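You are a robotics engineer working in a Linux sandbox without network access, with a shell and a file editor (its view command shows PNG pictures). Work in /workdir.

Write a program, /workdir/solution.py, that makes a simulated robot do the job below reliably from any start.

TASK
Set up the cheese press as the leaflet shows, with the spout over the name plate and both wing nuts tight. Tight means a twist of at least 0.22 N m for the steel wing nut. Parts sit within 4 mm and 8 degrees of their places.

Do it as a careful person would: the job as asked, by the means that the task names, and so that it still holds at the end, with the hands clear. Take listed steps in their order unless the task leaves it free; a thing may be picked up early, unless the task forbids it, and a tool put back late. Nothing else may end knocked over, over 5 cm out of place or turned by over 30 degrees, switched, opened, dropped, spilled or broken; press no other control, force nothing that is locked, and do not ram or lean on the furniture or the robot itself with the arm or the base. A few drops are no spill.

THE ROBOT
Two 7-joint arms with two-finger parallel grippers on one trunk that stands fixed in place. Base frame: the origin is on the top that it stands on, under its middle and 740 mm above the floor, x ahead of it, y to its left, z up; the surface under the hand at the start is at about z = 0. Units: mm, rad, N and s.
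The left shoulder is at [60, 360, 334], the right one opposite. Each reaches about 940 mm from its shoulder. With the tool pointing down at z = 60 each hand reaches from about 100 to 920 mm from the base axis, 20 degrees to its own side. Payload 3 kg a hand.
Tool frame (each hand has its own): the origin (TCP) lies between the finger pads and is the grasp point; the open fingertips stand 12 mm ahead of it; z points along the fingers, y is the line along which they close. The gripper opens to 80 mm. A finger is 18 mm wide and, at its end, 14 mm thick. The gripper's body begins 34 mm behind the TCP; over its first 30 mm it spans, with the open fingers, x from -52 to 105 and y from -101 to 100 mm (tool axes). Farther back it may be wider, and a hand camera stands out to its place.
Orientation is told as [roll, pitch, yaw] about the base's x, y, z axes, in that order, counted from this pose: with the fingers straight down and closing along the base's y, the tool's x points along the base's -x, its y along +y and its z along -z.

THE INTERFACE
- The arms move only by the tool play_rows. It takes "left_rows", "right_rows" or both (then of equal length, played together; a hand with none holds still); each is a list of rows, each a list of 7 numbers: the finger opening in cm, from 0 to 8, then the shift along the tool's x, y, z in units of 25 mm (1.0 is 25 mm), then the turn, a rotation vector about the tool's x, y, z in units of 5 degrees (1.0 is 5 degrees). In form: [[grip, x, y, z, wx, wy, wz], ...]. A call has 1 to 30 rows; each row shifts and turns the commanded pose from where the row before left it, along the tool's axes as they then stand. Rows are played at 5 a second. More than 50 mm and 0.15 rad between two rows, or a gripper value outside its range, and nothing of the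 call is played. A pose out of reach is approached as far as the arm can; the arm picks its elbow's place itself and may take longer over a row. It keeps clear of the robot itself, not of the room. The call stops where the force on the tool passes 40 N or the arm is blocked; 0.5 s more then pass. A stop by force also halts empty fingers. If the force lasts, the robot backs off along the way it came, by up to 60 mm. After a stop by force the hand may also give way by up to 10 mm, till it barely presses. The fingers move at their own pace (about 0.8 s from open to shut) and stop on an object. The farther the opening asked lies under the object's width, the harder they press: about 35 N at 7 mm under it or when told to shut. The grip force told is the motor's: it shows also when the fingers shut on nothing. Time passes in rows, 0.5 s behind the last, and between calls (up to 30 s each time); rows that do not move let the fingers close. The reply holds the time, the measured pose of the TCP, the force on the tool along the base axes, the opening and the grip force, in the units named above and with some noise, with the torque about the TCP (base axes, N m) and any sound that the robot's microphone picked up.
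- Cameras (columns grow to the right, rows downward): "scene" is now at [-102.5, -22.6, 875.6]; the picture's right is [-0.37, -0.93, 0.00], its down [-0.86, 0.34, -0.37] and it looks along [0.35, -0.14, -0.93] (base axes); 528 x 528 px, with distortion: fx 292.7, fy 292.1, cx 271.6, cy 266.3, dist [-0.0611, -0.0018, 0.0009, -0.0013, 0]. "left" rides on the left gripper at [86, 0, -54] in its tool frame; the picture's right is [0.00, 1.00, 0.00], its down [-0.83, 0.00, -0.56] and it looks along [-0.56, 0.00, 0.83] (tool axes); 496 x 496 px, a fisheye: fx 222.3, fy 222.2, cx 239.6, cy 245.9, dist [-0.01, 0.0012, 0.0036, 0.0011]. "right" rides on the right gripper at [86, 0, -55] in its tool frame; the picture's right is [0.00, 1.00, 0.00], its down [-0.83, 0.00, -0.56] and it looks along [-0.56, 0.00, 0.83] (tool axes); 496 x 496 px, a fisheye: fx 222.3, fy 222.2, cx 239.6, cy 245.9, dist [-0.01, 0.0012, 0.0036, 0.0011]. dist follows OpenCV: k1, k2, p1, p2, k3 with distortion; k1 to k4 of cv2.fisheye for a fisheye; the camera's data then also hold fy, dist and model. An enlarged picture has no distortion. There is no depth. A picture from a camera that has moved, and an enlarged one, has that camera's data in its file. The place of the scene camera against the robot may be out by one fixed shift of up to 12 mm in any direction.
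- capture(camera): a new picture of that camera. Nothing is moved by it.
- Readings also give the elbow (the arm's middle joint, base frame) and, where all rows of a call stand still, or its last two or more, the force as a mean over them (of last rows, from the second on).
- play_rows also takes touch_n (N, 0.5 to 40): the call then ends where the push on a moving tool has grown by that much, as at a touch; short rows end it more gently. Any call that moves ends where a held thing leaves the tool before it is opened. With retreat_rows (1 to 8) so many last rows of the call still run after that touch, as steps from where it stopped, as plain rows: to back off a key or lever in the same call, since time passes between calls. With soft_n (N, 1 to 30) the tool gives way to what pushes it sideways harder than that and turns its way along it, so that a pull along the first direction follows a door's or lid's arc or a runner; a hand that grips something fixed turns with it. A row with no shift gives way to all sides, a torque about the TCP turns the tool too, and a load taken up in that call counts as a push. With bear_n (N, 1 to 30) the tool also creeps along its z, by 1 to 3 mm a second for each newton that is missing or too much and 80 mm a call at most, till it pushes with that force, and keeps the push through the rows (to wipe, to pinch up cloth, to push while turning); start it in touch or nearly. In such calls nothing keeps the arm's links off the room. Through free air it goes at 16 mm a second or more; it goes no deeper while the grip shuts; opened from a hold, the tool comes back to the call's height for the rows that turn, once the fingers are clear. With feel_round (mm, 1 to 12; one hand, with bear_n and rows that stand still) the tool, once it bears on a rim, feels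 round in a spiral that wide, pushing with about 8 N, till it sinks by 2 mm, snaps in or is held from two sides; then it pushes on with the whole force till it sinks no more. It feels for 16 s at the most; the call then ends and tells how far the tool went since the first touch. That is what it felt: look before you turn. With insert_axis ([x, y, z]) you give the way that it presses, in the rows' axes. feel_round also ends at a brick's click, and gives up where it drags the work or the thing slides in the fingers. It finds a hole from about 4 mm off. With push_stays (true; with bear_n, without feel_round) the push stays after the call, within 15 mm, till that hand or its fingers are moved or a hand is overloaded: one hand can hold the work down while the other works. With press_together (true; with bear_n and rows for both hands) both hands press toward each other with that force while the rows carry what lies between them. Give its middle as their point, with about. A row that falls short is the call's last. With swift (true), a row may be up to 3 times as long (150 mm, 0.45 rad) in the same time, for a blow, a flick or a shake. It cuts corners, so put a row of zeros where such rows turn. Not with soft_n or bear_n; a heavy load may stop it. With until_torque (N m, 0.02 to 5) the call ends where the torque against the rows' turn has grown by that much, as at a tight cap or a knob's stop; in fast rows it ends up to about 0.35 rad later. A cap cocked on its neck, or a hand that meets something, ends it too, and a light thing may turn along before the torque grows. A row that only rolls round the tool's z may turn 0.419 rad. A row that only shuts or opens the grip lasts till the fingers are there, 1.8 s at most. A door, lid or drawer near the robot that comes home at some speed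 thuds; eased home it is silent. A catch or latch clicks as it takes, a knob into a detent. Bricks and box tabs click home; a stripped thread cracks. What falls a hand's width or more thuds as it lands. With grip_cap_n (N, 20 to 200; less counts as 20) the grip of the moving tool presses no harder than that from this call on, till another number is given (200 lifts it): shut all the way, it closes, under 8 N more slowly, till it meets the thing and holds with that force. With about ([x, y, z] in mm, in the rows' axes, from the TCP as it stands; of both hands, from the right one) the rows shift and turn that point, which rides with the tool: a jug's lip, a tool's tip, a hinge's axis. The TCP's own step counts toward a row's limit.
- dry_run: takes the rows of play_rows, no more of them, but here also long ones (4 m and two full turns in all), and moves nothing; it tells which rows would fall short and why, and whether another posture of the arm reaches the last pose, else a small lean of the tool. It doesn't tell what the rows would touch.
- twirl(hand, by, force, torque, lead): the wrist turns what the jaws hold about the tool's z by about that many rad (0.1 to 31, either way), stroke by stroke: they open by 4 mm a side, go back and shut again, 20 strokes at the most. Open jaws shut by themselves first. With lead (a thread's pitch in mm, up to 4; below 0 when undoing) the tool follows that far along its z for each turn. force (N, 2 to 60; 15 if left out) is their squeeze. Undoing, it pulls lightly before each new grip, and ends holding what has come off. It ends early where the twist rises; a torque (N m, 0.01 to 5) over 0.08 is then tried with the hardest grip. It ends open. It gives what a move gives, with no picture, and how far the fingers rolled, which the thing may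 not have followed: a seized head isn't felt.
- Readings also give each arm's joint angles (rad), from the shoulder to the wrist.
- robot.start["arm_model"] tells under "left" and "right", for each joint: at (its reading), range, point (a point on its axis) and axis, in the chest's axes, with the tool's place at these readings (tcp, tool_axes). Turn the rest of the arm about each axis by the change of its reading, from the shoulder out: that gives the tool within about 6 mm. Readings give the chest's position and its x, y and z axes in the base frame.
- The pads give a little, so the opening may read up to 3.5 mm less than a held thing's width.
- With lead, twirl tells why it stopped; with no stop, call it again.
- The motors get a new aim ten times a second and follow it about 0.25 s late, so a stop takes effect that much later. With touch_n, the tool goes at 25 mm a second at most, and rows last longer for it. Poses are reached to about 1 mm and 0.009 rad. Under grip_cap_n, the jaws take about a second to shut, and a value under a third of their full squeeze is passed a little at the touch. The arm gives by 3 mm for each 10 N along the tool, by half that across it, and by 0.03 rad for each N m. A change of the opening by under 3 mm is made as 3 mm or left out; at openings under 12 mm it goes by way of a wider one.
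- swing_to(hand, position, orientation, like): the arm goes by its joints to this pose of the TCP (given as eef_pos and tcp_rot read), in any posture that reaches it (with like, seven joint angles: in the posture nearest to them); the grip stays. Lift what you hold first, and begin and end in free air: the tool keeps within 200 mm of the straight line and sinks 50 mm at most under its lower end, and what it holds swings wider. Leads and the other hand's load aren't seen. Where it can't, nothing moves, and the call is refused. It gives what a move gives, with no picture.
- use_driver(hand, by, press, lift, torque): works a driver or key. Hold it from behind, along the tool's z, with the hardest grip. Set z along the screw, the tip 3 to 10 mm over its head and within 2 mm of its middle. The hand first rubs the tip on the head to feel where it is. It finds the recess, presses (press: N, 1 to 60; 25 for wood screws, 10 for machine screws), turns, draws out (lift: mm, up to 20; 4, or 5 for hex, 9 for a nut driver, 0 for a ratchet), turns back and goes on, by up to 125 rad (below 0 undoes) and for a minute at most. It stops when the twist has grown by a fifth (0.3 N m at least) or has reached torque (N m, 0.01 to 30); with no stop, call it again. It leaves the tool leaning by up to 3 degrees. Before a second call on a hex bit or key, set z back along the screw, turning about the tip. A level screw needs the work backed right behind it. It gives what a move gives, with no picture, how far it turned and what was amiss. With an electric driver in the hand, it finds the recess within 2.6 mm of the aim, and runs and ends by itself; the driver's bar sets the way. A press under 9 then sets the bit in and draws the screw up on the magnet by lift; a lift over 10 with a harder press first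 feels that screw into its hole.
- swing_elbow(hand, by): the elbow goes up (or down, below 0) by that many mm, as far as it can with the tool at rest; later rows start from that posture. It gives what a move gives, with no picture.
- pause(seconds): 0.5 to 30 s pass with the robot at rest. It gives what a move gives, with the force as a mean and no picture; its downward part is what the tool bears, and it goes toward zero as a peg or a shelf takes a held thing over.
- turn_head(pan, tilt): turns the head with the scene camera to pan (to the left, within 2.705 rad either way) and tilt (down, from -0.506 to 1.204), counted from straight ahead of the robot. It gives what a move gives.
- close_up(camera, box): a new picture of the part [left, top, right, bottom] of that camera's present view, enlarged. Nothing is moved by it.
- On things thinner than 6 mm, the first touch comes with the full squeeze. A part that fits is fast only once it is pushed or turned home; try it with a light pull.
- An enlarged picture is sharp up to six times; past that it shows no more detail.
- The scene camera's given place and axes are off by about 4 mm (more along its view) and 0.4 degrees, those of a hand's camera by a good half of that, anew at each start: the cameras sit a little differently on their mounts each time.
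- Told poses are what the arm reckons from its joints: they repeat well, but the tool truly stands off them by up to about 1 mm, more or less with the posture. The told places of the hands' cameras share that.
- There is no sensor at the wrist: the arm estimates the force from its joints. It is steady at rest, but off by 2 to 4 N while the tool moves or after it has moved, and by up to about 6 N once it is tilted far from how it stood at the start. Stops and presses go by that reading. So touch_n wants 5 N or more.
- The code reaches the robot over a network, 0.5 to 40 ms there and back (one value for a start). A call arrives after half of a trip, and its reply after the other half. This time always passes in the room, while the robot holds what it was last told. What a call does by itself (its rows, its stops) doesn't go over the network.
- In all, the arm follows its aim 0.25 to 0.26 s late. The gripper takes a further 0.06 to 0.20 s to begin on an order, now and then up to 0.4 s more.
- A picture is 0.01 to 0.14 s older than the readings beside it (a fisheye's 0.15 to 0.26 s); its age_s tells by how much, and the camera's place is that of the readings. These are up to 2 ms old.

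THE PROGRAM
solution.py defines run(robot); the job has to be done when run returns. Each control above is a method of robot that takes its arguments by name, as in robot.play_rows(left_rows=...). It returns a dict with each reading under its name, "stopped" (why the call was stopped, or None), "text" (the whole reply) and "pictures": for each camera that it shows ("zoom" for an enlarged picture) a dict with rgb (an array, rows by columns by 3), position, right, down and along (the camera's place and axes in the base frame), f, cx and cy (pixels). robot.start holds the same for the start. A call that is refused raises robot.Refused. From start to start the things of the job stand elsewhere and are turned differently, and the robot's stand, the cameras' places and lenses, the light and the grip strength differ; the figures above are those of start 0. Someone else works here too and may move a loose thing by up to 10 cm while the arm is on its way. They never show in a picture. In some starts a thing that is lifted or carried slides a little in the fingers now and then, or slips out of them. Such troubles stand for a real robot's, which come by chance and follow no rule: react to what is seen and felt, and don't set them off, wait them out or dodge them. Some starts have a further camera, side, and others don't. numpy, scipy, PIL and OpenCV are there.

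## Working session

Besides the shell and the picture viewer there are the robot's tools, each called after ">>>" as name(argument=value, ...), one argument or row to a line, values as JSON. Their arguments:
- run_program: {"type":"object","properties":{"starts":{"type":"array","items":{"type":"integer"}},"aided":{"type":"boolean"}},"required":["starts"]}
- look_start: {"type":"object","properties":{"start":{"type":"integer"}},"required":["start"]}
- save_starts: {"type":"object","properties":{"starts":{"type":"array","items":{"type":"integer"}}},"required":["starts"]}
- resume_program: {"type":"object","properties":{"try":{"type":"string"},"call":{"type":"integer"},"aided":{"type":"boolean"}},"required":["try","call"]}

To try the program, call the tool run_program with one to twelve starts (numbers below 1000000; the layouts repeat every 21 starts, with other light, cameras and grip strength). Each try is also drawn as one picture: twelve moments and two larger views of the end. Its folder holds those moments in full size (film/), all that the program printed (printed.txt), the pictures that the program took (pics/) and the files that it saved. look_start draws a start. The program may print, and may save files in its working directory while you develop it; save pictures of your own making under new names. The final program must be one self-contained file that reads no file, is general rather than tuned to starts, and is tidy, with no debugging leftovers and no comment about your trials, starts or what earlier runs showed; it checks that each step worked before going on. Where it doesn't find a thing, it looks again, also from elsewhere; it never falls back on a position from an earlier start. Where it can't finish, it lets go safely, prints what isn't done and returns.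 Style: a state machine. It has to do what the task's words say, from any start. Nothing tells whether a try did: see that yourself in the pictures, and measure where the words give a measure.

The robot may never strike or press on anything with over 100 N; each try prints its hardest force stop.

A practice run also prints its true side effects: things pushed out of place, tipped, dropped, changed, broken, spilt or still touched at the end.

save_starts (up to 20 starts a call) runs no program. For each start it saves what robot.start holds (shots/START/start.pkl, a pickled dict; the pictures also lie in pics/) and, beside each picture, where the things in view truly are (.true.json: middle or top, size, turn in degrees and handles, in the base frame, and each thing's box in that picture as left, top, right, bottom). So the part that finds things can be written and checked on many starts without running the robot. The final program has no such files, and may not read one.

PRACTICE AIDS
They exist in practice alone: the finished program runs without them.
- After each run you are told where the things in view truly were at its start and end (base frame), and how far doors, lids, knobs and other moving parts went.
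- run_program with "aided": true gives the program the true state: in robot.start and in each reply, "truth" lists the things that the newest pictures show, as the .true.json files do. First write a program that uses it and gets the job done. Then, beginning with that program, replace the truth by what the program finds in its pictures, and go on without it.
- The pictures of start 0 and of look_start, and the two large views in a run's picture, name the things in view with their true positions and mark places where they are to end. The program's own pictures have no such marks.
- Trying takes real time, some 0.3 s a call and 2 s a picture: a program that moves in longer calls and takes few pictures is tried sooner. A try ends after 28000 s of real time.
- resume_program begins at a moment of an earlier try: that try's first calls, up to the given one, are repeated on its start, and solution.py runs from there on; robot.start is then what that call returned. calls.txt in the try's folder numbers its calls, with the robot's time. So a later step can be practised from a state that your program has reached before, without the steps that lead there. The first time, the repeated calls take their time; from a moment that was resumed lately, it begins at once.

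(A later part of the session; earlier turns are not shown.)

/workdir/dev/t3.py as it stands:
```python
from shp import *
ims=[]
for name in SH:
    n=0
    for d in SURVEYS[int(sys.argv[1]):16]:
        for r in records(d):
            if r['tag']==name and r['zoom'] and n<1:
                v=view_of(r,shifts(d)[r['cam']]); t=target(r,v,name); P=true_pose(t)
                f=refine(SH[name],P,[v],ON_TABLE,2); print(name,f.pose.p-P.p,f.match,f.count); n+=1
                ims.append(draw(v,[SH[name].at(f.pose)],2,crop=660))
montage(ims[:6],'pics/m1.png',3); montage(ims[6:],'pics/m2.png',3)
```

```bash
cd /workdir; sed -n 1,380p src/j_job.py
```

```text
# ---------------------------------------------------------------------------------------------
# The steps of the leaflet, and how to carry them out
# ---------------------------------------------------------------------------------------------
HOVER, CLEAR_OF_RODS = 90.0, 255.0
# Ways off the table: how far up, how far back along leaning fingers, and the cost.
LIFTS = [(HOVER, 0, 0), (50, 0, 2), (60, 35, 3)]
FINGER_TIPS = np.array([(x, y, 12.0) for x in (-9, 9) for y in (-22, 22)])
PROBES = np.array([(0, 0, 0), (1.4, 0, 0), (-1.4, 0, 0), (0, 1.4, 0), (0, -1.4, 0), (2.8, 0, 0), (-2.8, 0, 0)], float)
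IN_HAND = np.array([4.0, 0.7, 4.0, 0.04, 0.1, 0.04])
ON_ROD = np.array([10.0, 10.0, 5.0, 0, 0, 0.3])
IN_HEIGHT = np.array([0, 0, 1.5, 0, 0, 0])
JUST_GRIPPED = np.array([2.0, 2.0, 0, 0, 0, 0.08])


@dataclass
class Step:
    """A part's seat in the base's frame, the turns that it may have there, and the guide that it goes into or over.

    Heights are those of the part's foot: it is lined up at over, goes in gently down to through, and is let down
    to low; it sits right if it gets down to high.
    """
    kind: Kind
    seat: Pose
    turns: list
    guide: Shape
    over: float
    through: float
    low: float
    high: float

    @property
    def on_rod(self):
        return self.over > ROD_TOP


ROD_ENDS = twice(ROD_END.at(flat(ROD_X, 0)))
STEPS = [Step(TRAY, flat(0, 0, 32), yaws(1), BASE.shape, 57, 40, 29.5, 35),
         Step(HOOP, flat(0, 0, 36), yaws(16), TRAY_SHAPE.at(flat(0, 0, 32)), 64, 44, 33.5, 38.5),
         Step(FOLLOWER, flat(0, 0, 84), yaws(12), HOOP_SHAPE.at(flat(0, 0, 36)), 120, 106, 82, 88),
         Step(PUSHER, flat(0, 0, 96), yaws(12), HOOP_SHAPE.at(flat(0, 0, 36)) + FOLLOWER_SHAPE.at(flat(0, 0, 84)),
              126, 112, 94, 100),
         Step(BEAM, flat(0, 0, 148), yaws(2), ROD_ENDS, 226, 213, 146.5, 152),
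         *(Step(SPRING, flat(x, 0, 170), yaws(12), ROD_END.at(flat(x, 0)), 226, 213, 172.5, 190) for x in (-ROD_X, ROD_X)),
         *(Step(NUT, flat(x, 0, 209), yaws(12), ROD_END.at(flat(x, 0)), 226, 213, 210.5, 214) for x in (-ROD_X, ROD_X))]


@dataclass
class Plan:
    """A hand takes a thing, seen as lying at pose, by a grasp and brings it to the press or to a better place."""
    cost: float
    step: Step
    thing: Thing
    pose: Pose
    grasp: Pose
    pick: Reach
    put: Reach
    to_press: bool

    def over(self, height=None):
        """The tool's pose on its way to the thing, so high over the grasp; without a height, at the way's start."""
        way = self.pick.hand.chain.pose(self.pick.entry).p - (self.pose @ self.grasp).p
        return (self.thing.level_pose @ self.grasp).shifted(way if height is None else way * height / way[2])


def tip_height(tool):
    return tool.apply(FINGER_TIPS)[:, 2].min()


def level(tool, floor, slant=0.15):
    """Whether the jaws come from above, close level and stay over the floor."""
    return abs(tool.R[2, 1]) < slant and tool.R[2, 2] < -0.3 and tip_height(tool) > floor + 0.3


class Chooser:
    """Chooses the hand, the grasp and the postures with which a part is moved."""

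    def __init__(self, planner, room):
        self.planner, self.room = planner, room

    def touches(self, step):
        """What the fingers may come close to at the step's seat."""
        return ("board", *self.room.placed, *(("rods",) if step.on_rod else ()))

    def puts(self, hand, step, grasps, aims, to_press, idle):
        """Reaches that lay the part at the aims (pose and cost), with the grasp and the aim of each."""
        pairs = [(grasp, aim.shifted(UP * max(0, 2.5 - tip_height(aim @ grasp.pose))), cost)
                 for grasp in grasps for aim, cost in aims if to_press or level(aim @ grasp.pose, -6, 0.3)]
        ways = [[aim @ grasp.pose, (aim @ grasp.pose).shifted(UP * (CLEAR_OF_RODS - aim.p[2] if to_press else HOVER))]
                for grasp, aim, _ in pairs]
        reaches = self.planner.reaches(hand, ways, Load(step.kind.opening), self.touches(step) if to_press else ("table",),
                                       [cost for *_, cost in pairs], idle)
        return [(reach, *pairs[reach.index][:2]) for reach in reaches]

    def picks(self, hand, step, thing, grasps, idle):
        """Reaches that take the thing, with the grasp and the thing's pose of each; from less high if need be."""
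        floor = thing.shape.corners[:, 2].min()
        pairs = [(grasp, thing.level_pose @ spin) for grasp in grasps for spin in thing.kind.spins
                 if level(thing.level_pose @ spin @ grasp.pose, floor)]
        touches = (thing, "table", *(self.touches(step) if thing.on_press else ()))
        tools = [pose @ grasp.pose for grasp, pose in pairs]
        for lift, back, cost in [(CLEAR_OF_RODS - floor, 0, 0)] if thing.on_press else LIFTS:
            ways = [[tool, tool.shifted(at_height(-back * tool.R[:, 2], lift))] for tool in tools]
            reaches = self.planner.reaches(hand, ways, Load(thing.kind.opening), touches, [cost] * len(ways), idle)
            if reaches:
                break
        return [(reach, *pairs[reach.index]) for reach in reaches]

    def seat_aims(self, step):
        return [(self.room.base.pose @ step.seat @ spin, 0.0) for spin in step.turns]

    def table_aims(self, thing):
        """Poses on free spots of the table, upright or lying as the thing does now, but a wing nut flat."""
        rests, rot = [(ORIGIN, 0.0)], thing.pose.R
        if rot[2, 2] < 0.9:
            rot = turn((1, 0, 0), np.copysign(np.pi / 2, rot[2, 1])) if thing.kind is NUT else rot
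            rests.append((resting(thing.kind.shape, rot, 0).pose, 2.0))
        spots = self.room.free_spots(thing, 3)
        if thing not in self.room.loose and not thing.on_press:
            spots.append((thing.middle[:2], 6.0))
        return [(flat(*spot) @ spin @ rest, cost + more) for spot, cost in spots
                for spin in yaws(8) for rest, more in rests]

    def plans(self, step, thing, grasps, to_press, idle):
        plans, aims = [], self.seat_aims(step) if to_press else self.table_aims(thing)
        for hand in self.planner.hands:
            picks = self.picks(hand, step, thing, grasps, idle)
            usable = list(dict.fromkeys(grasp for _, grasp, _ in picks))[:None if to_press else 6]
            puts = self.puts(hand, step, usable, aims, to_press, idle)
            for grasp in usable:
                own = [put for put, taken, _ in puts if taken is grasp][:40]
                for pick, _, pose in [entry for entry in picks if entry[1] is grasp][:12] if own else ():
                    put = min(own, key=lambda reach: reach.cost_from(pick.entry))
                    cost = grasp.cost + pick.cost_from(hand.q) + put.cost_from(pick.entry)
                    plans.append(Plan(cost, step, thing, pose, grasp.pose, pick, put, to_press))
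        return plans

    def passable(self, plan):
        """Whether the other arm gets out of the way, and this one has a way to the thing and one with it."""
        planner, hand, idle = self.planner, plan.pick.hand, plan.pick.idle
        mate = planner.other(hand)
        start = next((q for q in (hand.q, PARK) if planner.route(mate, mate.q, idle, mate.load, q)), None)
        if start is None or not planner.route(hand, start, plan.pick.entry, Load(80.0), idle):
            return False
        own = planner.solids.pop(plan.thing)
        way = planner.route(hand, plan.pick.entry, plan.put.entry, plan.thing.kind.load(plan.grasp.inverse()), idle)
        planner.solids[plan.thing] = own
        return way is not None

    def best(self, step, things, to_press, idle, whim):
        """The best plan that is passable. Awkward grasps are only weighed if the easy ones give nothing good."""
        plans, least = [], -1.0
        for most in (0.1, 1.3, 2.5, np.inf):
            grasps = [grasp for grasp in step.kind.grasps if least < grasp.cost <= most and (grasp.seats or not to_press)]
            plans += [plan for thing in things if grasps for plan in self.plans(step, thing, grasps, to_press, idle)]
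            if min((plan.cost for plan in plans), default=np.inf) < most + 4:
                break
            least = most
        plans.sort(key=lambda plan: plan.cost + whim * self.planner.random.random())
        return next((plan for plan in plans[:8] if self.passable(plan)), None)

    def choose(self, step, whim):
        """A plan straight to the seat; failing that, to a better place on the table, or one that clears a neighbour."""
        things = [thing for thing in self.room.loose if thing.kind is step.kind]
        things = [thing for thing in things if thing.on_press] or things
        for to_press in (True, False):
            for idle in IDLE:
                if plan := self.best(step, things, to_press, idle, whim):
                    return plan
        for other in self.room.loose:
            apart = min(np.linalg.norm(other.middle - thing.middle) - thing.kind.size for thing in things)
            if other not in things and apart < other.kind.size + 60:
                own_step = next(own for own in STEPS if own.kind is other.kind)
                for idle in IDLE:
                    if plan := self.best(own_step, [other], False, idle, whim):
                        return plan
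        raise Trouble(f"no arm can move the {step.kind.name}")


# ---------------------------------------------------------------------------------------------
# Turning a wing nut: the half shut jaws push its wings round like a fork
# ---------------------------------------------------------------------------------------------
FORK_Z, FORK_ENTRY, FORK_GAP, FORK_OPEN = 223.0, 275.0, 20.0, 54.0
FORK_LEAD, FORK_PLAY = 0.35, 0.38
STROKE = np.pi + FORK_PLAY
FAST, SLOW = 0.4, 0.07
NUT_SEAT, NUT_PITCH = 202.0, 1.25
SNUG, TIGHT = 0.45, 0.55


class Fork:
    """A hand over a rod. Its roll counts clockwise from the yaw at which its strokes begin."""

    def __init__(self, hand, nut, yaw):
        self.hand, self.nut, self.yaw = hand, nut, yaw

    @staticmethod
    def way(centre, yaw):
        return [*(Pose(at_height(centre, FORK_Z), tool_down(yaw - roll)) for roll in np.linspace(STROKE + 0.1, 0, 4)),
                Pose(at_height(centre, FORK_ENTRY), tool_down(yaw))]

    @property
    def roll(self):
        return (self.yaw - heading(-self.hand.aim.R[:, 0]) + 1) % (2 * np.pi) - 1

    def roll_to(self, roll, pace, **options):
        """Tells whether the twist stopped the hand."""
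        stop = self.hand.roll(roll - self.roll, pace, **options)
        if stop and "torque" not in stop and "left the tool" not in stop:
            raise Hindered(self.hand, stop)
        return stop is not None and "torque" in stop

    def centre_up(self, z):
        self.hand.settle(Pose(at_height(self.nut.pose.p, z), tool_down(self.yaw - self.roll)), 0.8)

    def stroke(self, pace, torque):
        """Turns the nut by up to half a turn; gives the angle, and whether the wings held the jaws back."""
        start = (self.yaw - self.nut.pose.yaw + FORK_LEAD + 0.1) % np.pi - 0.1
        self.roll_to(max(start, 0), FAST)
        self.centre_up(FORK_Z)
        self.hand.jaws(FORK_GAP)
        held = self.roll_to(STROKE, pace, until_torque=torque) and self.hand.squeeze > 4
        angle = self.roll - start - FORK_PLAY
        self.hand.jaws(FORK_OPEN)
        self.nut.pose = self.nut.pose @ flat(0, 0, -max(angle, 0) * NUT_PITCH / (2 * np.pi), -max(angle, 0))
        return angle, held

    def run_down(self, z):
        for _ in range(20):
            if self.nut.pose.p[2] < z + NUT_PITCH / 4 or self.stroke(FAST, 2 * SNUG)[1]:
                return

    def tighten(self):
        """Slow strokes till the nut stops the hand twice at one place, the second time under a harder twist."""
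        self.run_down(NUT_SEAT + 2.3)
        snug = False
        for _ in range(20):
            angle, held = self.stroke(SLOW, TIGHT if snug else SNUG)
            if snug and held and abs(angle) < 0.15:
                return
            snug = held
        raise Trouble("the wing nut does not get tight")


# ---------------------------------------------------------------------------------------------
# The job
# ---------------------------------------------------------------------------------------------
class State(Enum):
    START = auto()
    SURVEY = auto()
    READ_PLATE = auto()
    CHOOSE = auto()
    APPROACH = auto()
    LEVEL = auto()
    GRASP = auto()
    CARRY = auto()
    SEAT = auto()
    LAY_DOWN = auto()
    CHECK = auto()
    RUN_DOWN = auto()
    TIGHTEN = auto()
    FINISH = auto()
    RECOVER = auto()
    GIVE_UP = auto()
    DONE = auto()


MOST_SETBACKS, MOST_STATES = 9, 400
STATION_TURNS = (0.0, 0.55, -0.45)


class Job:
    def __init__(self, robot):
        self.link = Link(robot)
        self.hands = [Hand(self.link, side) for side in ("left", "right")]
        self.eyes = {hand: Eye(hand) for hand in self.hands}
        self.room, self.planner = Room(), Planner(self.hands)
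        self.chooser = Chooser(self.planner, self.room)
        self.ready = self.plate_known = self.run_in = False
        self.plan = self.aim = self.grip = self.grip_seen = None
        self.to_tighten = [-1, -2, -1]
        self.setbacks = 0

    def run(self):
        state = State.START
        for count in range(MOST_STATES + 1):
            if count == MOST_STATES or self.setbacks > MOST_SETBACKS:
                state = State.GIVE_UP
            self.planner.solids = self.room.solids()
            try:
                state = getattr(self, state.name.lower())()
            except Trouble as trouble:
                print(f"{state.name.lower()}: {trouble}")
                if isinstance(trouble, Hindered):
                    self.planner.shunned.append((trouble.hand, trouble.hand.pose))
                self.setbacks += 1
                state = State.RECOVER
            if state is State.DONE:
                return

    @property
    def step(self):
        return STEPS[len(self.room.placed)]

    @property
    def hand(self):
        return self.plan.pick.hand

    @property
    def eye(self):
        return self.eyes[self.hand]

    @property
    def held(self):
        """The shape of the thing in the hand."""
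        return self.plan.thing.kind.shape.at(self.hand.pose @ self.grip)

    @property
    def foot(self):
        """The commanded height of the held thing's foot."""
        return self.hand.aim.apply(self.grip.p)[2]

    def next_task(self):
        if not self.plate_known:
            return State.READ_PLATE
        if len(self.room.placed) < len(STEPS):
            return State.CHOOSE if self.in_sight() else State.SURVEY
        if not self.run_in:
            return State.RUN_DOWN
        return State.TIGHTEN if self.to_tighten else State.FINISH

    def in_sight(self):
        return len(self.room.placed) == len(STEPS) or any(thing.kind is self.step.kind for thing in self.room.loose)

    def park_both(self):
        for hand in sorted(self.hands, key=lambda hand: -abs(hand.pose.p[1])):
            self.planner.send_off(hand)

    # -- Looking round -------------------------------------------------------------------------
    def start(self):
        """Lifts both hands out of the cameras' way, and calibrates the cameras."""
        for hand in self.hands:
            hand.rise(330)
            if hand.aim.p[0] > 520:
                hand.move(hand.aim.shifted(np.array([500 - hand.aim.p[0], 0, 0])))
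        self.park_both()
        for eye in self.eyes.values():
            eye.calibrate()
        self.ready, self.setbacks = True, 0
        return State.SURVEY

    def survey(self):
        """Looks over the table from above, from other places too if what is needed next does not show."""
        wanted = [step.kind for step in STEPS[len(self.room.placed):]]
        self.park_both()
        for station in STATION_TURNS:
            views = []
            for hand, eye in self.eyes.items():
                postures = PARK + np.outer((1, 0.7, 0.4), station * np.eye(7)[0] * hand.chain.mirror[1])
                self.planner.travel(hand, next(iter(postures[self.planner.clearance(hand, postures, hand.load) > 40]), PARK))
                views.append(eye.plan_view())
                self.planner.park(hand)
            self.room.survey(views, wanted)
            self.planner.solids = self.room.solids()
            if self.room.base and self.in_sight():
                return self.next_task()
        raise Trouble(f"the {self.step.kind.name if self.room.base else 'base'} is not to be seen")

    def read_plate(self):
        """Looks at a long side of the base: the name plate is grey, where the wood beside it is yellow."""
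        base = self.room.base
        for sides in ((1, -1), (1,), (-1,)):
            stands = [(side, flat(x, side * y, 190, heading((-x, side * (BOARD_HALF[1] - y))) + off), abs(off) + abs(x) / 90)
                      for side in sides for x in (0, -70, 70) for y in (160, 200) for off in (0, -0.6, 0.6, -1.2, 1.2)]
            ways = [[base.pose @ stand @ Pose(NONE, tool_down(0)), base.pose @ stand @ Pose(UP * 60, tool_down(0))]
                    for _, stand, _ in stands]
            reaches = [reach for hand in self.hands
                       for reach in self.planner.reaches(hand, ways, Load(80.0), costs=[cost for *_, cost in stands])]
            if not reaches:
                continue
            reach = self.planner.enter(reaches)
```

```bash
cd /workdir; sed -n 381,740p src/j_job.py
```

```text
            reach.hand.move(ways[reach.index][0])
            view, side = self.eyes[reach.hand].wide(), stands[reach.index][0]
            reach.hand.move(ways[reach.index][1])
            if not self.room.fit_press([view], 12):
                raise Trouble("the base is not where it was seen")
            greyness = self.room.greyness(view, side)
            if greyness > 0.2 or abs(greyness) < 0.08:
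                if (side > 0) == (greyness > 0.2):
                    base.pose = base.pose @ HALF_TURN
                self.plate_known = True
                return self.next_task()
        raise Trouble("the name plate is not to be seen")

    # -- Taking a part -------------------------------------------------------------------------
    def choose(self):
        self.plan = self.chooser.choose(self.step, 1.5 * self.setbacks)
        thing = self.plan.thing
        thing.pose = self.plan.pose @ flat(0, 0, 0, thing.roll)
        return State.APPROACH

    def look_at(self, thing, reach):
        """Fits the thing anew; tells whether it is there."""
        views = self.eye.views(self.eye.wide(), thing.shape, reach)
        if self.room.refit(thing, views, reach):
            return True
        self.room.doubted.append((thing.kind, thing.middle))
        raise Trouble(f"the {thing.kind.name} is not where it was seen")

    def approach(self):
        """Goes over the thing, and looks at it from there and from just above it."""
        plan, hand, thing = self.plan, self.hand, self.plan.thing
        self.planner.enter([plan.pick])
        hand.jaws(thing.kind.opening)
        self.look_at(thing, 14)
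        distance, angle = thing.level_pose.apart(plan.pose)
        if distance > 12 or angle > 0.3:
            return State.CHOOSE
        above = thing.shape.corners[:, 2].max() + 10 - tip_height(plan.over(0))
        hand.move(plan.over())
        hand.feel_down(plan.over(above), 5, 8)
        self.look_at(thing, 6)
        if thing.level_pose.apart(plan.pose)[1] > 0.4:
            hand.rise(hand.chain.pose(plan.pick.entry).p[2])
            return State.CHOOSE
        return State.LEVEL if abs(thing.roll) > 0.2 and abs(plan.grasp.R[0, 1]) > 0.9 else State.GRASP

    def level(self):
        """A nut that has rolled onto one wing would sit askew in the jaws, so the fingertips press its wings level."""
        plan, hand, nut = self.plan, self.hand, self.plan.thing
        tool, height = plan.over(0).shifted(-4 * nut.pose.R[:, 2]), hand.aim.p[2]
        wings = nut.pose.p[2] + WING_HALF
        hand.jaws(26)
        hand.settle(Pose(at_height(tool.p, height), tool.R))
        hand.feel_down(tool.shifted(UP * (wings + 9 - tip_height(tool))))
        hand.feel_down(tool.shifted(UP * (wings - tip_height(tool))), 1.2)
        hand.rise(hand.aim.p[2] + 3, 1.5)
        hand.rise(height)
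        hand.jaws(NUT.opening)
        nut.pose = nut.level_pose
        self.look_at(nut, 7)
        if abs(nut.roll) > 0.2 and self.setbacks < 4:
            self.setbacks += 1
            return State.LEVEL
        return State.GRASP

    def grasp(self):
        plan, hand, thing = self.plan, self.hand, self.plan.thing
        tool = plan.over(0)
        hand.settle(plan.over(hand.aim.p[2] - tool.p[2]))
        hand.feel_down(tool)
        if hand.pose.p[2] > tool.p[2] + 3:
            raise Trouble(f"the fingers do not get round the {thing.kind.name}")
        hand.jaws(0)
        if not self.gripping():
            raise Trouble(f"the jaws missed the {thing.kind.name}")
        views = self.eye.views(self.eye.wide(), thing.shape, 5)
        fits = [refine(thing.kind.shape, self.swivelled(thing.pose, 2 * k), views, JUST_GRIPPED, 2.5)
                for k in (0, -1, 1, -2, 2, -3, 3)]
        thing.pose = max(fits, key=lambda fit: fit.match - 0.1 * fit.pose.apart(thing.pose)[1]).pose
        in_hand = self.fit_in_hand(views, hand.pose.inverse() @ thing.pose)
        if in_hand.match < thing.kind.least_match - 0.1 - 0.08 * self.setbacks:
            raise Trouble(f"the {thing.kind.name} does not lie in the jaws as it should")
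        self.grip, self.grip_seen = hand.pose.inverse() @ thing.pose, hand.pose.inverse() @ in_hand.pose
        self.room.loose.remove(thing)
        hand.load = thing.kind.load(self.grip, hand.gap)
        hand.move(hand.aim.shifted(plan.over().p - plan.over(0).p), 15)
        return State.CARRY

    def swivelled(self, pose, by):
        """The held thing's pose if it has turned between the jaws, so that its outer parts moved by so much."""
        pivot = flat(*self.hand.pose.p)
        return pivot @ flat(0, 0, 0, by / self.plan.thing.kind.size) @ pivot.inverse() @ pose

    def gripping(self):
        least, most = self.plan.thing.kind.width
        return self.hand.opening == 0 and least < self.hand.gap < most

    def fit_in_hand(self, views, grip):
        return refine(self.plan.thing.kind.shape, self.hand.pose @ grip, views, IN_HAND, 2.5, self.hand.pose.R)

    def check_grip(self, wide):
        """Makes sure that the thing is still in the hand, and follows it if it has slid in the fingers."""
        kind, seen = self.plan.thing.kind, self.grip_seen
        if not self.gripping():
            raise Trouble(f"the {kind.name} has slipped out")
        views = self.eye.views(wide, self.held, 8)
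        slid = [Pose(np.array([x, 0, z]), turn((0, 1, 0), angle)) @ seen
                for x, z, angle in ((5, 0, 0), (-5, 0, 0), (0, 5, 0), (4, 5, 0), (-4, 5, 0), (0, 2, 0.15), (0, 2, -0.15))]
        if kind is NUT:
            slid += [seen @ Pose(UP * WING_GRIP, turn((1, 0, 0), angle)) @ flat(0, 0, -WING_GRIP)
                     for angle in (-0.5, -0.3, 0.3, 0.5)]
        if kind is TRAY:
            tool = self.hand.pose
            slid += [seen @ flat(0, 0, 0, angle) for angle in (-0.12, 0.12)]
            slid += [tool.inverse() @ self.swivelled(tool @ seen, by) for by in (-6, -3, 3, 6)]
        same = self.fit_in_hand(views, seen)
        best = max((self.fit_in_hand(views, grip) for grip in slid), key=lambda fit: fit.match)
        best = best if best.match > same.match + 0.05 else same
        now = self.hand.pose.inverse() @ best.pose
        if best.match > SEEN and np.abs(now.apply(kind.shape.corners) - seen.apply(kind.shape.corners)).max() > 0.8:
            self.grip, self.grip_seen = now @ seen.inverse() @ self.grip, now

    # -- Bringing it to its place --------------------------------------------------------------
    def carry(self):
        """Takes the part over its seat; if that cannot be done as it is held, over a free spot of the table."""
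        plan, chooser = self.plan, self.chooser
        self.aim = None
        self.check_grip(self.eye.wide())
        for to_press, drop in [(True, 0)] * plan.to_press + [(False, 0), (False, 3), (False, 8)]:
            aims = chooser.seat_aims(plan.step) if to_press else chooser.table_aims(plan.thing)
            aims = [(aim.shifted(UP * drop), cost) for aim, cost in aims]
            puts = chooser.puts(self.hand, plan.step, [Grasp(self.grip.inverse(), 0.0)], aims, to_press, plan.pick.idle)
            with suppress(Refusal):
                plan.put = self.planner.enter([put for put, _, _ in puts], plan.put.entry)
                self.aim = next(aim for put, _, aim in puts if put is plan.put)
                self.setbacks += to_press != plan.to_press
                return State.SEAT if to_press else State.LAY_DOWN
        raise Trouble(f"there is no way to put the {plan.thing.kind.name} down")

    def tool_for(self, pose, z):
        """The tool's pose that holds the thing over the pose, with its foot at the height."""
        return Pose(at_height(pose.p, z), pose.R) @ self.grip.inverse()

    def lookouts(self, step, aim):
        """Two places beside the seat from which the held part does not hide the guide, and which look from two sides."""
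        tool, guide = self.tool_for(aim, step.over + 8), step.guide.at(self.room.base.pose)
        cover = gripper_shape(self.hand.gap) + step.kind.shape.at(self.grip)
        shifts = np.vstack([circle(radius, 0, 8) for radius in (18, 30, 45)]) @ yawed(heading(tool.R[:, 1])).T
        eyes = tool.apply(CAMERA) + shifts
        shown = [guide.outline(eye, cover.at(tool.shifted(shift)))[3].sum() / guide.outline(eye, NOTHING)[3].sum()
                 for eye, shift in zip(eyes, shifts)]
        worth, rays = shown - np.linalg.norm(shifts, axis=1) / 300, unit(eyes - guide.corners.mean(0))
        places = []
        for _ in range(2):
            best = next((k for k in np.argsort(-worth) if self.planner.allows(self.hand, tool.shifted(shifts[k]), ())), None)
            if best is None:
                return [tool]
            places.insert(0, tool.shifted(shifts[best]))
            worth += np.minimum(np.linalg.norm(rays - rays[best], axis=1), 0.45)
        return places

    def sight_guide(self, step, press, aim, press_seen):
        """The base's pose as the step's guide shows it, and as the base itself does."""
        views = []
        for place in self.lookouts(step, aim) if step.on_rod else [self.tool_for(aim, step.over)]:
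            self.hand.move(place, 20)
            wide = self.eye.wide()
            self.check_grip(wide)
            views += [view.behind(self.held) for view in self.eye.views(wide, step.guide.at(press), 8)]
        freedom = (ON_TABLE if len(step.turns) < 3 else ROUND_ON_TABLE) + step.on_rod * IN_HEIGHT
        fit = locate(step.guide, [press], views, 5, freedom)
        if fit.match < SEEN and not press_seen:
            raise Trouble("the rod is not where it was seen")
        by_guide = flat(*fit.pose.p[:2], 0, fit.pose.yaw) if fit.match > SEEN else press
        if step.on_rod:
            return by_guide, by_guide
        fit = locate(BASE.shape, [by_guide], [wide], 5, ON_TABLE, self.held + self.room.cover(self.room.base))
        return by_guide, fit.pose if fit.match > SURE and fit.pose.apart(by_guide)[0] < 4 else by_guide

    def seat(self):
        """Lines the part up with its guide by sight, and feels it down; tries beside that if it does not go in."""
        step, hand, room = self.step, self.hand, self.room
        wide, place = self.eye.wide(), room.base.pose.inverse() @ self.aim
        self.check_grip(wide)
        press_seen = room.fit_press([wide], 10, self.held)
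        if not press_seen and not step.on_rod:
            raise Trouble("the press is not where it was seen")
        press = room.base.pose
        for probe in PROBES:
            hand.move(self.tool_for(press @ place, self.foot))
            press, base = self.sight_guide(step, press, press @ place, press_seen)
            self.aim = (press @ place).shifted(yawed(heading(hand.aim.R[:, 1]) + np.pi / 2) @ probe)
            hand.move(self.tool_for(self.aim, self.foot))
            hand.settle(self.tool_for(self.aim, step.over), 0.3)
            if self.let_in(step, (base @ place).p):
                self.let_go()
                return State.CHECK
            hand.rise(self.tool_for(self.aim, step.over).p[2], 10)
        raise Trouble(f"the {step.kind.name} does not go in")

    def lower(self, z, pace, force=6.0):
        """Feels the part down till its foot is at the height; tells whether it got there."""
        if z < self.foot:
            self.hand.feel_down(self.hand.aim.shifted(UP * (z - self.foot)), pace, force)
        return self.hand.pose.apply(self.grip.p)[2] < z + 2

    def let_in(self, step, centre):
        """Lowers the part into its guide. Once it is in, the guide's play is used to bring it nearer to the centre."""
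        if self.lower(step.through, 2.0):
            shift = at_height(centre - self.aim.p, 0)
            if not step.on_rod and np.linalg.norm(shift) > 0.5:
                shift *= min(1, 2 / np.linalg.norm(shift))
                self.aim = self.aim.shifted(shift)
                self.hand.move(self.hand.aim.shifted(shift))
            if self.lower(step.low + 6, 5.0, 14.0 if step.on_rod else 6.0):
                self.lower(step.low, 2.0)
        return self.hand.pose.apply(self.grip.p)[2] < step.high

    def let_go(self):
        thing = self.plan.thing
        thing.pose, self.grip = self.aim, None
        self.hand.jaws(thing.kind.opening)
        self.hand.move(self.hand.aim.shifted(UP * 40), 15)

    def lay_down(self):
        thing = self.plan.thing
        self.check_grip(self.eye.wide())
        self.hand.settle(self.tool_for(self.aim, self.aim.p[2] + 20))
        self.lower(self.aim.p[2] - 1, 2.5)
        self.let_go()
        thing.pose, thing.on_press = thing.pose.shifted(-UP * thing.shape.corners[:, 2].min()), False
        self.room.loose.append(thing)
        self.hand.move(self.hand.aim.shifted(UP * (HOVER - 40)))
        return State.SURVEY if self.setbacks else State.CHOOSE

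    def check(self):
        """Looks whether the part sits at its place; if not, it is taken again."""
        thing, room = self.plan.thing, self.room
        views = self.eye.views(self.eye.wide(), thing.shape, 8)
        self.hand.rise(self.hand.chain.pose(self.plan.put.entry).p[2])
        thing.on_press = True
        if not room.refit(thing, views, 6):
            raise Trouble(f"the {thing.kind.name} is not seen at its place")
        distance, angle = thing.pose.apart(self.aim)
        if distance > 3.3 or (thing.kind is TRAY and angle > np.radians(5)):
            room.loose.append(thing)
            self.setbacks += 1
            return State.CHOOSE
        room.placed.append(thing)
        self.setbacks = 0
        return self.next_task()

    # -- The wing nuts -------------------------------------------------------------------------
    def fork_over(self, nut):
        """Brings a hand over the nut, and finds the nut's place, height and turn from two sides."""
        angles = np.arange(12) * np.pi / 6
        ways = [Fork.way(nut.pose.p, yaw) for yaw in angles]
        reach = self.planner.enter([reach for idle in IDLE for hand in self.hands for reach in self.planner.reaches(
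            hand, ways, Load(FORK_OPEN), ("rods", *self.room.placed), [5.0 * (idle is not PARK)] * len(ways), idle)])
        fork, eye, views = Fork(reach.hand, nut, angles[reach.index]), self.eyes[reach.hand], []
        fork.hand.jaws(FORK_OPEN)
        fork.centre_up(FORK_ENTRY - 20)
        for roll in (0.0, 2.6):
            fork.roll_to(roll, FAST)
            views += eye.views(eye.wide(), nut.shape, 10)
        best = Fit(nut.pose, 0.0, 0.0)
        for z in (nut.pose.p[2], *np.arange(NUT_SEAT - 3, ROD_TOP - 5, 3)):
            guesses = [flat(*nut.pose.p[:2], z, yaw) for yaw in np.arange(0, np.pi, 0.2)]
            best = max(best, locate(NUT_SHAPE, guesses, views, 6, ON_ROD), key=lambda fit: fit.match)
            if best.match > SURE:
                break
        if best.match < SEEN:
            raise Trouble("the wing nut is not seen on its rod")
        nut.pose = best.pose
        return fork

    def work(self, fork, strokes):
        fork.centre_up(FORK_ENTRY - 20)
        fork.hand.feel_down(fork.hand.at_height(FORK_Z))
        if fork.hand.pose.p[2] > FORK_Z + 2:
            raise Trouble("the fingers do not get round the wing nut")
        strokes()
        fork.hand.rise(FORK_ENTRY)

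    def run_down(self):
        """The beam rocks on the pusher, so one nut has to be down on its spring before the other is tightened."""
        fork = self.fork_over(self.room.placed[-2])
        if fork.nut.pose.p[2] > NUT_SEAT + 2.2:
            self.work(fork, lambda: fork.run_down(NUT_SEAT + 0.8))
            self.setbacks += 1
        else:
            fork.hand.rise(FORK_ENTRY)
            self.run_in, self.setbacks = True, 0
        return self.next_task()

    def tighten(self):
        fork = self.fork_over(self.room.placed[self.to_tighten[0]])
        self.work(fork, fork.tighten)
        self.to_tighten.pop(0)
        self.setbacks = 0
        return self.next_task()

    def finish(self):
        self.park_both()
        print("The cheese press is set up, and both wing nuts are tight.")
        return State.DONE

    # -- Setbacks ------------------------------------------------------------------------------
    def back_off(self):
        """Takes the hands straight up out of the work, with empty jaws opened first."""
        for hand in self.hands:
            hand.aim = hand.pose
            if not (self.grip and hand is self.hand) and (hand.opening == 0 or hand.opening == FORK_GAP):
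                hand.jaws(FORK_OPEN if hand.opening else self.plan.thing.kind.opening)
            if hand.pose.p[2] < 400:
                with suppress(Hindered):
                    hand.rise(hand.pose.p[2] + self.planner.headroom(hand), 15)

    def recover(self):
        if not self.ready:
            return State.START
        self.link.call("pause", seconds=2.0)
        if self.grip and not self.gripping():
            over_seat = self.aim and np.linalg.norm((self.hand.pose.apply(self.grip.p) - self.aim.p)[:2]) < 8
            if over_seat and self.aim.p[2] > BOARD_TOP - 1:
                self.let_go()
                return State.CHECK
            self.grip = None
        self.back_off()
        if self.grip is None:
            return State.SURVEY
        self.plan.to_press &= self.setbacks % 2 == 1
        return State.CARRY

    def give_up(self):
        try:
            self.back_off()
            if self.grip:
                self.plan.to_press = False
                self.carry()
                self.lay_down()
            self.park_both()
        except Trouble as trouble:
            print(f"give up: {trouble}")
        left = [f"the {step.kind.name} is not in place" for step in STEPS[len(self.room.placed):]]
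        print("Not done:", "; ".join(left + ["the wing nuts are not known to be tight"] * bool(self.to_tighten)))
        return State.DONE


def run(robot):
    Job(robot).run()
```

```bash
cd /workdir; cat dev/ed.py; cat dev/off.py; cat dev/rodt.py; cat /tmp/t3.py; nproc; ls dev
```

```text
def sub(f,a,b,n=1):
    p='/workdir/src/'+f if '/' not in f else '/workdir/'+f; s=open(p).read()
    assert s.count(a)>=1,(f,a[:70]); assert n!=1 or s.count(a)==1,(f,'many',a[:70])
    open(p,'w').write(s.replace(a,b))
def between(f,a,b,new):
    p='/workdir/src/'+f if '/' not in f else '/workdir/'+f; s=open(p).read()
    assert s.count(a)==1,(f,a,s.count(a)); i=s.index(a); j=s.index(b,i+1)
    open(p,'w').write(s[:i]+new+s[j:])
# offline job from a recorded run: job_at(run, call) gives the job restored at the last state entered before that call
import sys; sys.path[:0]=['/workdir/dev']
exec(open("/workdir/dev/rv.py").read())
class _R:
    class Refused(Exception): pass
def job_at(run,call,after=False):
    run='runs/'+run; S=pickle.load(open(run+'/states.pkl','rb')); R=pickle.load(open(run+'/rec.pkl','rb'))
    n,name,snap=[s for s in S if s[0]<=call][-1]
    rec=[r for r in R if r['call']>=call][0] if after else [r for r in R if r['call']<=call][-1]
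    rb=_R(); rb.start=dict(rec['readings'],time=0,arm_model={h:{'range':RANGES} for h in('left','right')})
    j=_JOB[0]=Job(rb); restore(j,snap); _print('state',name,'call',n,'readings of call',rec['call']); return j
def breakdown(j,h,q,load,other):
    fingers = np.vstack([FINGER_BALLS + (0, load.gap / 2, 0, 0)] * 2); fingers[len(FINGER_BALLS):, 1] *= -1
    carried = np.vstack([HAND_BALLS, fingers, load.balls]); C=h.chain.balls(q[None],carried)[0]; r=np.r_[LINK_BALLS[:,4],carried[:,3]]
    L=len(LINK_BALLS); tr=int((LINK_BALLS[:,0]<2).sum()); o={}
    for i,s in enumerate(ROBOT_SOLIDS):
        d=prism_distance(C[tr:],[s])-r[tr:]
        if d.min()<20: o['rs%d'%i]=(round(float(d.min()),1),int(d.argmin()+tr-L))
    d=C[:L+len(HAND_BALLS),2]-r[:L+len(HAND_BALLS)]; o['table']=(round(float(d.min()),1),int(d.argmin()-L))
    D=np.linalg.norm(C[L-8:,None]-C[None,:tr],axis=2)-r[L-8:,None]-r[:tr]; o['trunk']=round(float(D.min()-13),1)
    fa=int((LINK_BALLS[:,0]<5).sum()); D=np.linalg.norm(C[L:,None]-C[None,tr:fa],axis=2)-r[L:,None]-r[tr:fa]; o['fore']=round(float(D.min()+5),1)
    M=j.planner.other(h).chain.balls(other[None],WHOLE_HAND)[0]; D=np.linalg.norm(C[:,None]-M[None],axis=2)-r[:,None]-np.r_[LINK_BALLS[:,4],WHOLE_HAND[:,3]]
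    a,b=np.unravel_index(D.argmin(),D.shape); o['mate']=(round(float(D.min()),1),int(a-L),int(b))
    for k,v in j.planner.solids.items():
        d=prism_distance(C,v)-r
        if d.min()<15: o[getattr(getattr(k,'kind',k),'name',k)]=(round(float(d.min()),1),int(d.argmin()-L))
    return o
print=_print
exec(open('/workdir/dev/off.py').read())
import re
out=[]
for d in sorted(glob.glob('runs/03[567]_start*'))[int(sys.argv[1])::2]:
    if not os.path.exists(d+'/rec.pkl'): continue
    R={r['call']:r for r in records(d)}
    L=open(d+'/log.txt').read().split('\n'); pend=[]; grip=False
    for l in L:
        if l.startswith(('STATE','=press')): pend=[]; grip=False
        m=re.match(r'  #(\d+) pic',l)
        if l.startswith('=grip'): grip=True
        elif m and grip: pend.append(int(m[1]))
        elif re.match(r'  #\d+ play',l): grip=False
        elif l.startswith('   locate') and pend:
            rs=[R[c] for c in pend if c in R and R[c]['zoom']]; pend=[]
            if not rs or rs[0]['tag']!='seat': continue
            n=len(rs[0]['snap']['placed'])
            if n<5 or len(rs)!=2: continue
            step=STEPS[n]; press=_up(rs[0]['snap']['base'][1]); V=[view_of(r).behind(held_of(r)) for r in rs]
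            T=[t for r in R.values() if r['call']<=rs[-1]['call'] for t in r['truth'] or [] if t['name']=='press base'][-1]
            c=step.guide.at(press).corners.mean(0); tb=flat(*T['centre'][:2],0,np.radians(T['yaw']))
            tr=min((tb.apply([x,0,c[2]]) for x in(-88,88)),key=lambda p:np.linalg.norm(p-c))
            res=[]
            for P,r,reach in ((1.25,3.9,9),(1.25,3.82,9),(1.25,3.82,12),(1.25,3.65,9)):
                G=drum(r, ROD_TOP - 17, ROD_TOP-0.3, 1.2, 1); G.edges=G.edges[G.edges[:,8]>=0]; G=G.at(flat(*step.seat.p[:2]))
                W=[v.smeared(G.at(press).corners,UP*P) if P else v for v in V]
                f=_locate(G,[press],W,reach,np.array([20,20,1.5,0,0,0.])); res.append((f.match,*(G.at(f.pose).corners.mean(0)-tr)[:2],f.pose.p[2]))
            res.append((V[0].camera.p[2],*(c-tr)[:2],0))
            out.append((d,rs[0]['call'],len(V),res))
pickle.dump(out,open('/tmp/rod%s.pkl'%sys.argv[1],'wb'))
import pickle,numpy as np
np.set_printoptions(precision=2,suppress=True,linewidth=220)
O=sum((pickle.load(open('/tmp/rod%d.pkl'%k,'rb')) for k in(0,1)),[]); O=[o for o in O if 'start80' not in o[0]]
A=np.array([o[3] for o in O]); side=A[:,-1,0]<250; print(len(O),side.sum())
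for k in range(A.shape[1]-1):
  for c in (False,True):
    S=A[side==c]; e=np.linalg.norm(S[:,k,1:3],axis=1); print(k,'side' if c else 'steep','match pct',np.percentile(S[:,k,0],[0,5,25,50]),'err',np.percentile(e,[50,90,100]),'z',np.percentile(S[:,k,3],[5,50,95]))
for o,a in zip(O,A):
    if np.linalg.norm(a[:-1,1:3],axis=1).max()>2.2 or a[2,0]<0.6: print(o[0][5:],o[1],*a[:,:3].round(1 if 0 else 2))
2
aid.py
data.py
ed.py
f.sh
kin0.py
m2.py
m3.py
m4.py
m5.py
m6.py
mock.py
off.py
old
probe.py
pv.py
res.py
rodt.py
rv.py
shp.py
slips.py
sm.py
t1.py
t10.py
t2.py
t3.py
t4.py
t5.py
t6.py
t7.py
t8.py
t9.py
vis.py
x_look.py
x_probe.py
```

```bash
cd /workdir; cat dev/aid.py; python3 dev/sm.py 037 | cut -c1-220 | head -80
```

```text
import time as _time, pickle as _pickle
np.set_printoptions(precision=2,suppress=True,linewidth=200)
_LOG=[None]; _N=[0]; _P=[0]; _REC=[]; _SNAP=[]; _JOB=[None]; _ST=['']
KINDS={'cheese press leaflet':LEAFLET,'press base':BASE,'drip tray':TRAY,'curd hoop':HOOP,'press beam':BEAM,'follower disc':FOLLOWER,'press spring':SPRING,'steel wing nut':NUT,'pusher block':PUSHER}
BYNAME={k.name:k for k in KINDS.values()}
def log(*a):
    if _LOG[0] is None: _LOG[0]=open('log.txt','w')
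    print(*a,file=_LOG[0],flush=True)
_print=print
def print(*a,**k):
    _print(*a,**k)
    if 'file' not in k: log('!!',*a)
_call=Link.call
def _logged(self,name,**kw):
    _N[0]+=1
    try: r=_call(self,name,**kw)
    except Trouble as e:
        log('  #%d'%_N[0],name,'REFUSED',e,kw if name=='swing_to' else ''); raise
    if r.get('truth'): self.truth=r['truth']
    if name in('capture','close_up'):
        _P[0]+=1; log('  #%d pic %d %s'%(_N[0],_P[0],kw))
        _REC.append(dict(tag=_ST[0],call=_N[0],cam=kw['camera'],zoom=name=='close_up',truth=r.get('truth'),snap=snapshot(_JOB[0]),readings={k:v for k,v in self.readings.items() if k.startswith(('left_','right_'))}))
    h=kw.get('hand') or ('left' if 'left_rows' in kw else 'right' if 'right_rows' in kw else None)
    if h and h+'_eef_pos' in r:
        ex=[l[:130] for l in r['text'].split('\n') if not l.startswith(('stops so far','left_','right_','chest','head','time','left joints','right joints'))]
        opt={k:v for k,v in kw.items() if k not in('left_rows','right_rows','hand','position','orientation','like')}
        log('  #%d %s %s t%.1f p%s r%s F%s T%s g%.1f/%.0f'%(_N[0],name[:5],h[0],r['time'],r[h+'_eef_pos'],r[h+'_tcp_rot'],r[h+'_wrist_force'],r[h+'_wrist_torque'],r[h+'_finger_gap'],r[h+'_grasp_force']),opt or '',ex or '', 'qerr %.2f'%np.abs(np.array(r[h+'_joint angles'])-kw['like']).max() if 'like' in kw else '',np.array(r[h+'_joint angles']) if 'like' in kw else '')
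    return r
Link.call=_logged
def _pp(p): return None if p is None else (p.p.tolist(),p.R.tolist())
def _up(p): return None if p is None else Pose(np.array(p[0]),np.array(p[1]))
def _tp(t): return None if t is None else (t.kind.name,_pp(t.pose),t.on_press)
def _tu(t): return None if t is None else Thing(BYNAME[t[0]],_up(t[1]),1.0,t[2])
def snapshot(j):
    r=j.room; p=j.plan
    return dict(table=r.table,leaflet=_tp(r.leaflet),base=_tp(r.base),clutter=[tuple(map(float,c)) for c in r.clutter],loose=[_tp(t) for t in r.loose],placed=[_tp(t) for t in r.placed],
      doubted=[(k.name,q.tolist()) for k,q in r.doubted],shift=[j.eyes[h].shift.tolist() for h in j.hands],opening=[h.opening for h in j.hands],aims=[_pp(h.aim) for h in j.hands],
      flags={k:(list(v) if isinstance(v,list) else v) for k,v in vars(j).items() if isinstance(v,(bool,int,float)) or k=='to_tighten'},poses={k:_pp(getattr(j,k)) for k in('aim','grip','grip_seen')},
      plan=p and dict(thing=_tp(p.thing),index=r.loose.index(p.thing) if p.thing in r.loose else None,pose=_pp(p.pose),grasp=_pp(p.grasp),side=p.pick.hand.side,pick=p.pick.entry.tolist(),idle=p.pick.idle.tolist(),put=p.put.entry.tolist(),to_press=p.to_press))
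def restore(j,s):
    r=j.room; r.table=s['table']; r.leaflet=_tu(s['leaflet']); r.base=_tu(s['base']); r.clutter=list(s['clutter']); r.loose=[_tu(t) for t in s['loose']]; r.placed=[_tu(t) for t in s['placed']]
    r.doubted=[(BYNAME[k],np.array(q)) for k,q in s['doubted']]
    for h,sh,o,a in zip(j.hands,s['shift'],s['opening'],s['aims']): j.eyes[h].shift=np.array(sh); h.opening=o; h.aim=_up(a); h.load=Load(h.gap)
    for k,v in s['flags'].items(): setattr(j,k,v)
    for k,v in s['poses'].items(): setattr(j,k,_up(v))
    p=s['plan']
    if p:
        h=next(h for h in j.hands if h.side==p['side']); t=_tu(p['thing']) if p['index'] is None else r.loose[p['index']]
        j.plan=Plan(0,next(x for x in STEPS[len(r.placed):] if x.kind is t.kind) if len(r.placed)<9 else STEPS[-1],t,_up(p['pose']),_up(p['grasp']),Reach(h,0,np.array(p['pick']),np.array(p['idle']),0),Reach(h,0,np.array(p['put']),np.array(p['idle']),0),p['to_press'])
        if j.grip: h.load=t.kind.load(j.grip,h.gap)
    j.planner.solids=r.solids()
def vs(kind,pose):
    T=[t for t in getattr(_JOB[0].link,'truth',None) or [] if KINDS.get(t['name']) is kind]; m=pose.apply(kind.middle)
    if not T: return 'at %s'%m.round(1)
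    t=min(T,key=lambda t:np.linalg.norm(t['centre']-m))
    return 'at %s err %s yaw %.0f/%s tilt %.0f/%s'%(m.round(1),(m-t['centre']).round(1),np.degrees(pose.yaw),t['yaw'],np.degrees(np.arccos(np.clip(pose.R[2,2],-1,1))),t['tilt'])
def _wrap(cls,name,after):
    f=getattr(cls,name)
    def g(self,*a,**k):
        r=f(self,*a,**k); after(self,r,*a); return r
    setattr(cls,name,g)
_LAST=[None]
_refine=refine
def refine(*a,**k):
    _LAST[0]=_refine(*a,**k); return _LAST[0]
_locate=locate
def locate(shape,guesses,views,reach,*a,**k):
    f=_locate(shape,guesses,views,reach,*a,**k); _LAST[0]=f
    if _ST[0]!='survey': log('   locate m%.2f n%.0f moved %s %.1fdeg'%(f.match,f.count,(f.pose.p-guesses[0].p).round(1),np.degrees(wrap(f.pose.yaw-guesses[0].yaw))))
    return f
_wrap(Room,'refit',lambda s,r,t,*a:log('=refit',t.kind.name,r,'m%.2f n%.0f'%(_LAST[0].match,_LAST[0].count),vs(t.kind,t.pose)))
_wrap(Room,'fit_press',lambda s,r,*a:log('=press',r,vs(BASE,s.base.pose)))
_wrap(Room,'greyness',lambda s,r,v,side:log('=grey',side,r))
_wrap(Room,'survey',lambda s,r,*a:[log('=found',t.kind.name,'%.2f'%t.match,vs(t.kind,t.pose)) for t in s.things]+[log('=clutter',s.table,np.array(s.clutter).round(0).tolist())])
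_wrap(Job,'fit_in_hand',lambda s,r,*a:_FH.append(round(float(r.match),2)))
_FH=[]
def _gl(s,r,*a):
    log('=grip',s.plan.thing.kind.name,_FH,s.grip.p.round(1),vs(s.plan.thing.kind,s.hand.pose@s.grip)); _FH.clear()
_wrap(Job,'check_grip',_gl)
_wrap(Job,'let_in',lambda s,r,*a:log('=let_in',s.step.kind.name,r,'foot %.1f'%s.hand.pose.apply(s.grip.p)[2]))
_wrap(Job,'fork_over',lambda s,r,n:log('=nut',vs(NUT,n.pose),'z %.1f'%n.pose.p[2]))
_wrap(Fork,'stroke',lambda s,r,*a:log('=stroke',a,'%.2f'%r[0],r[1],'z %.1f'%s.nut.pose.p[2]))
_wrap(Job,'choose',lambda s,r:log('=plan',s.plan.thing.kind.name,s.hand.side,'cost %.1f (%.1f %.1f)'%(s.plan.cost,s.plan.pick.cost,s.plan.put.cost),'press' if s.plan.to_press else 'RELAY','grasp',s.plan.grasp.p.round(0),'lean %.2f'%np.arccos(-s.plan.grasp.R[2,2]),s.plan.pick.entry,s.plan.put.entry))
def _state(name):
    f=getattr(Job,name)
    def g(self):
        _ST[0]=name; _SNAP.append((_N[0],name,snapshot(self))); t=_time.process_time()
        log('STATE',name,'call',_N[0],'t%.0f'%self.link.readings['time'],'placed',len(self.room.placed),'setbacks',self.setbacks)
        try: return f(self)
        finally: log('   cpu %s %.1f'%(name,_time.process_time()-t))
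    setattr(Job,name,g)
for _s in State:
    if _s is not State.DONE: _state(_s.name.lower())
RANGES=[[-2.86234, 2.86234], [-1.72788, 1.72788], [-2.86234, 2.86234], [0.10472, 3.03687], [-2.86234, 2.86234], [-0.57596, 3.12414], [-3.64774, 2.07694]]
RESUME=None
def _dump():
    _pickle.dump(_REC,open('rec.pkl','wb')); _pickle.dump(_SNAP,open('states.pkl','wb'))
def guard(seconds):
    import threading,os,sys
    def stop():
        _print('GUARD: out of real time',flush=True); _dump()
        import faulthandler; faulthandler.dump_traceback(file=sys.stdout); sys.stdout.flush(); os._exit(3)
    t=threading.Timer(seconds,stop); t.daemon=True; t.start()
GUARD=3600
def run(robot):
    guard(GUARD)
    robot.start.setdefault('arm_model',{h:{'range':RANGES} for h in('left','right')})
    job=_JOB[0]=Job(robot); job.link.truth=robot.start.get('truth')
    if RESUME:
        _N[0],name,snap=RESUME; restore(job,snap); job.start=lambda:State[name.upper()]
    try: job.run()
    finally:
        _dump()
        if robot.start.get('truth') is not None: log('END',[(t['name'],t['centre'],t['yaw'],t['tilt']) for t in job.link.call('capture',camera='scene')['truth']])
037_start84 drip[-1.3 -0.1] 0° curd[0. 0.] foll[1.  0.1] push[ 1.1 -0.9]
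037_start85 drip[-0.8  1.4] -1° curd[0.4 0.9] foll[0.4 0.9] push[0.8 1.8]
037_start86 drip[0. 0.] 0° curd[ 0. -1.] foll[0. 0.] push[0. 0.]
037_start87 drip[ 0.5 -0. ] 9° curd[0. 0.] foll[ 0.1 -1. ] push[ 0.1 -1. ]
037_start88 [F1 #391 grasp/7] drip[ 0. -1.] 1° curd[1. 0.] foll[0. 0.] push[-0.  1.]
037_start92 drip[-0.5 -0. ] 0° curd[-0.9  1.1] foll[-1.   0.1] push[-1.   0.1]
037_start95 drip[-1.  -0.1] 0° curd[-0.1  1. ] foll[-0.1  1. ] push[1.  0.1]
037_start97 drip[-0.5  0. ] 0° curd[0. 0.] foll[-0. -1.] push[-0. -1.]
037_start99 drip[-1.5 -0.8] 0° curd[-0.2  1. ] foll[0. 0.] push[1.  0.2]
037_start101 drip[-0.2 -0.1] 0° curd[0.2 1. ] foll[-0.8  1.1] push[0.3 2. ]
037_start102 drip[ 0.2 -2. ] -1° curd[ 0. -1.] foll[1. 0.] push[ 1. -1.]
037_start103 drip[-1.  -0.3] -1° curd[0. 0.] foll[-0.3 -1. ] push[-0.3 -1. ]
```

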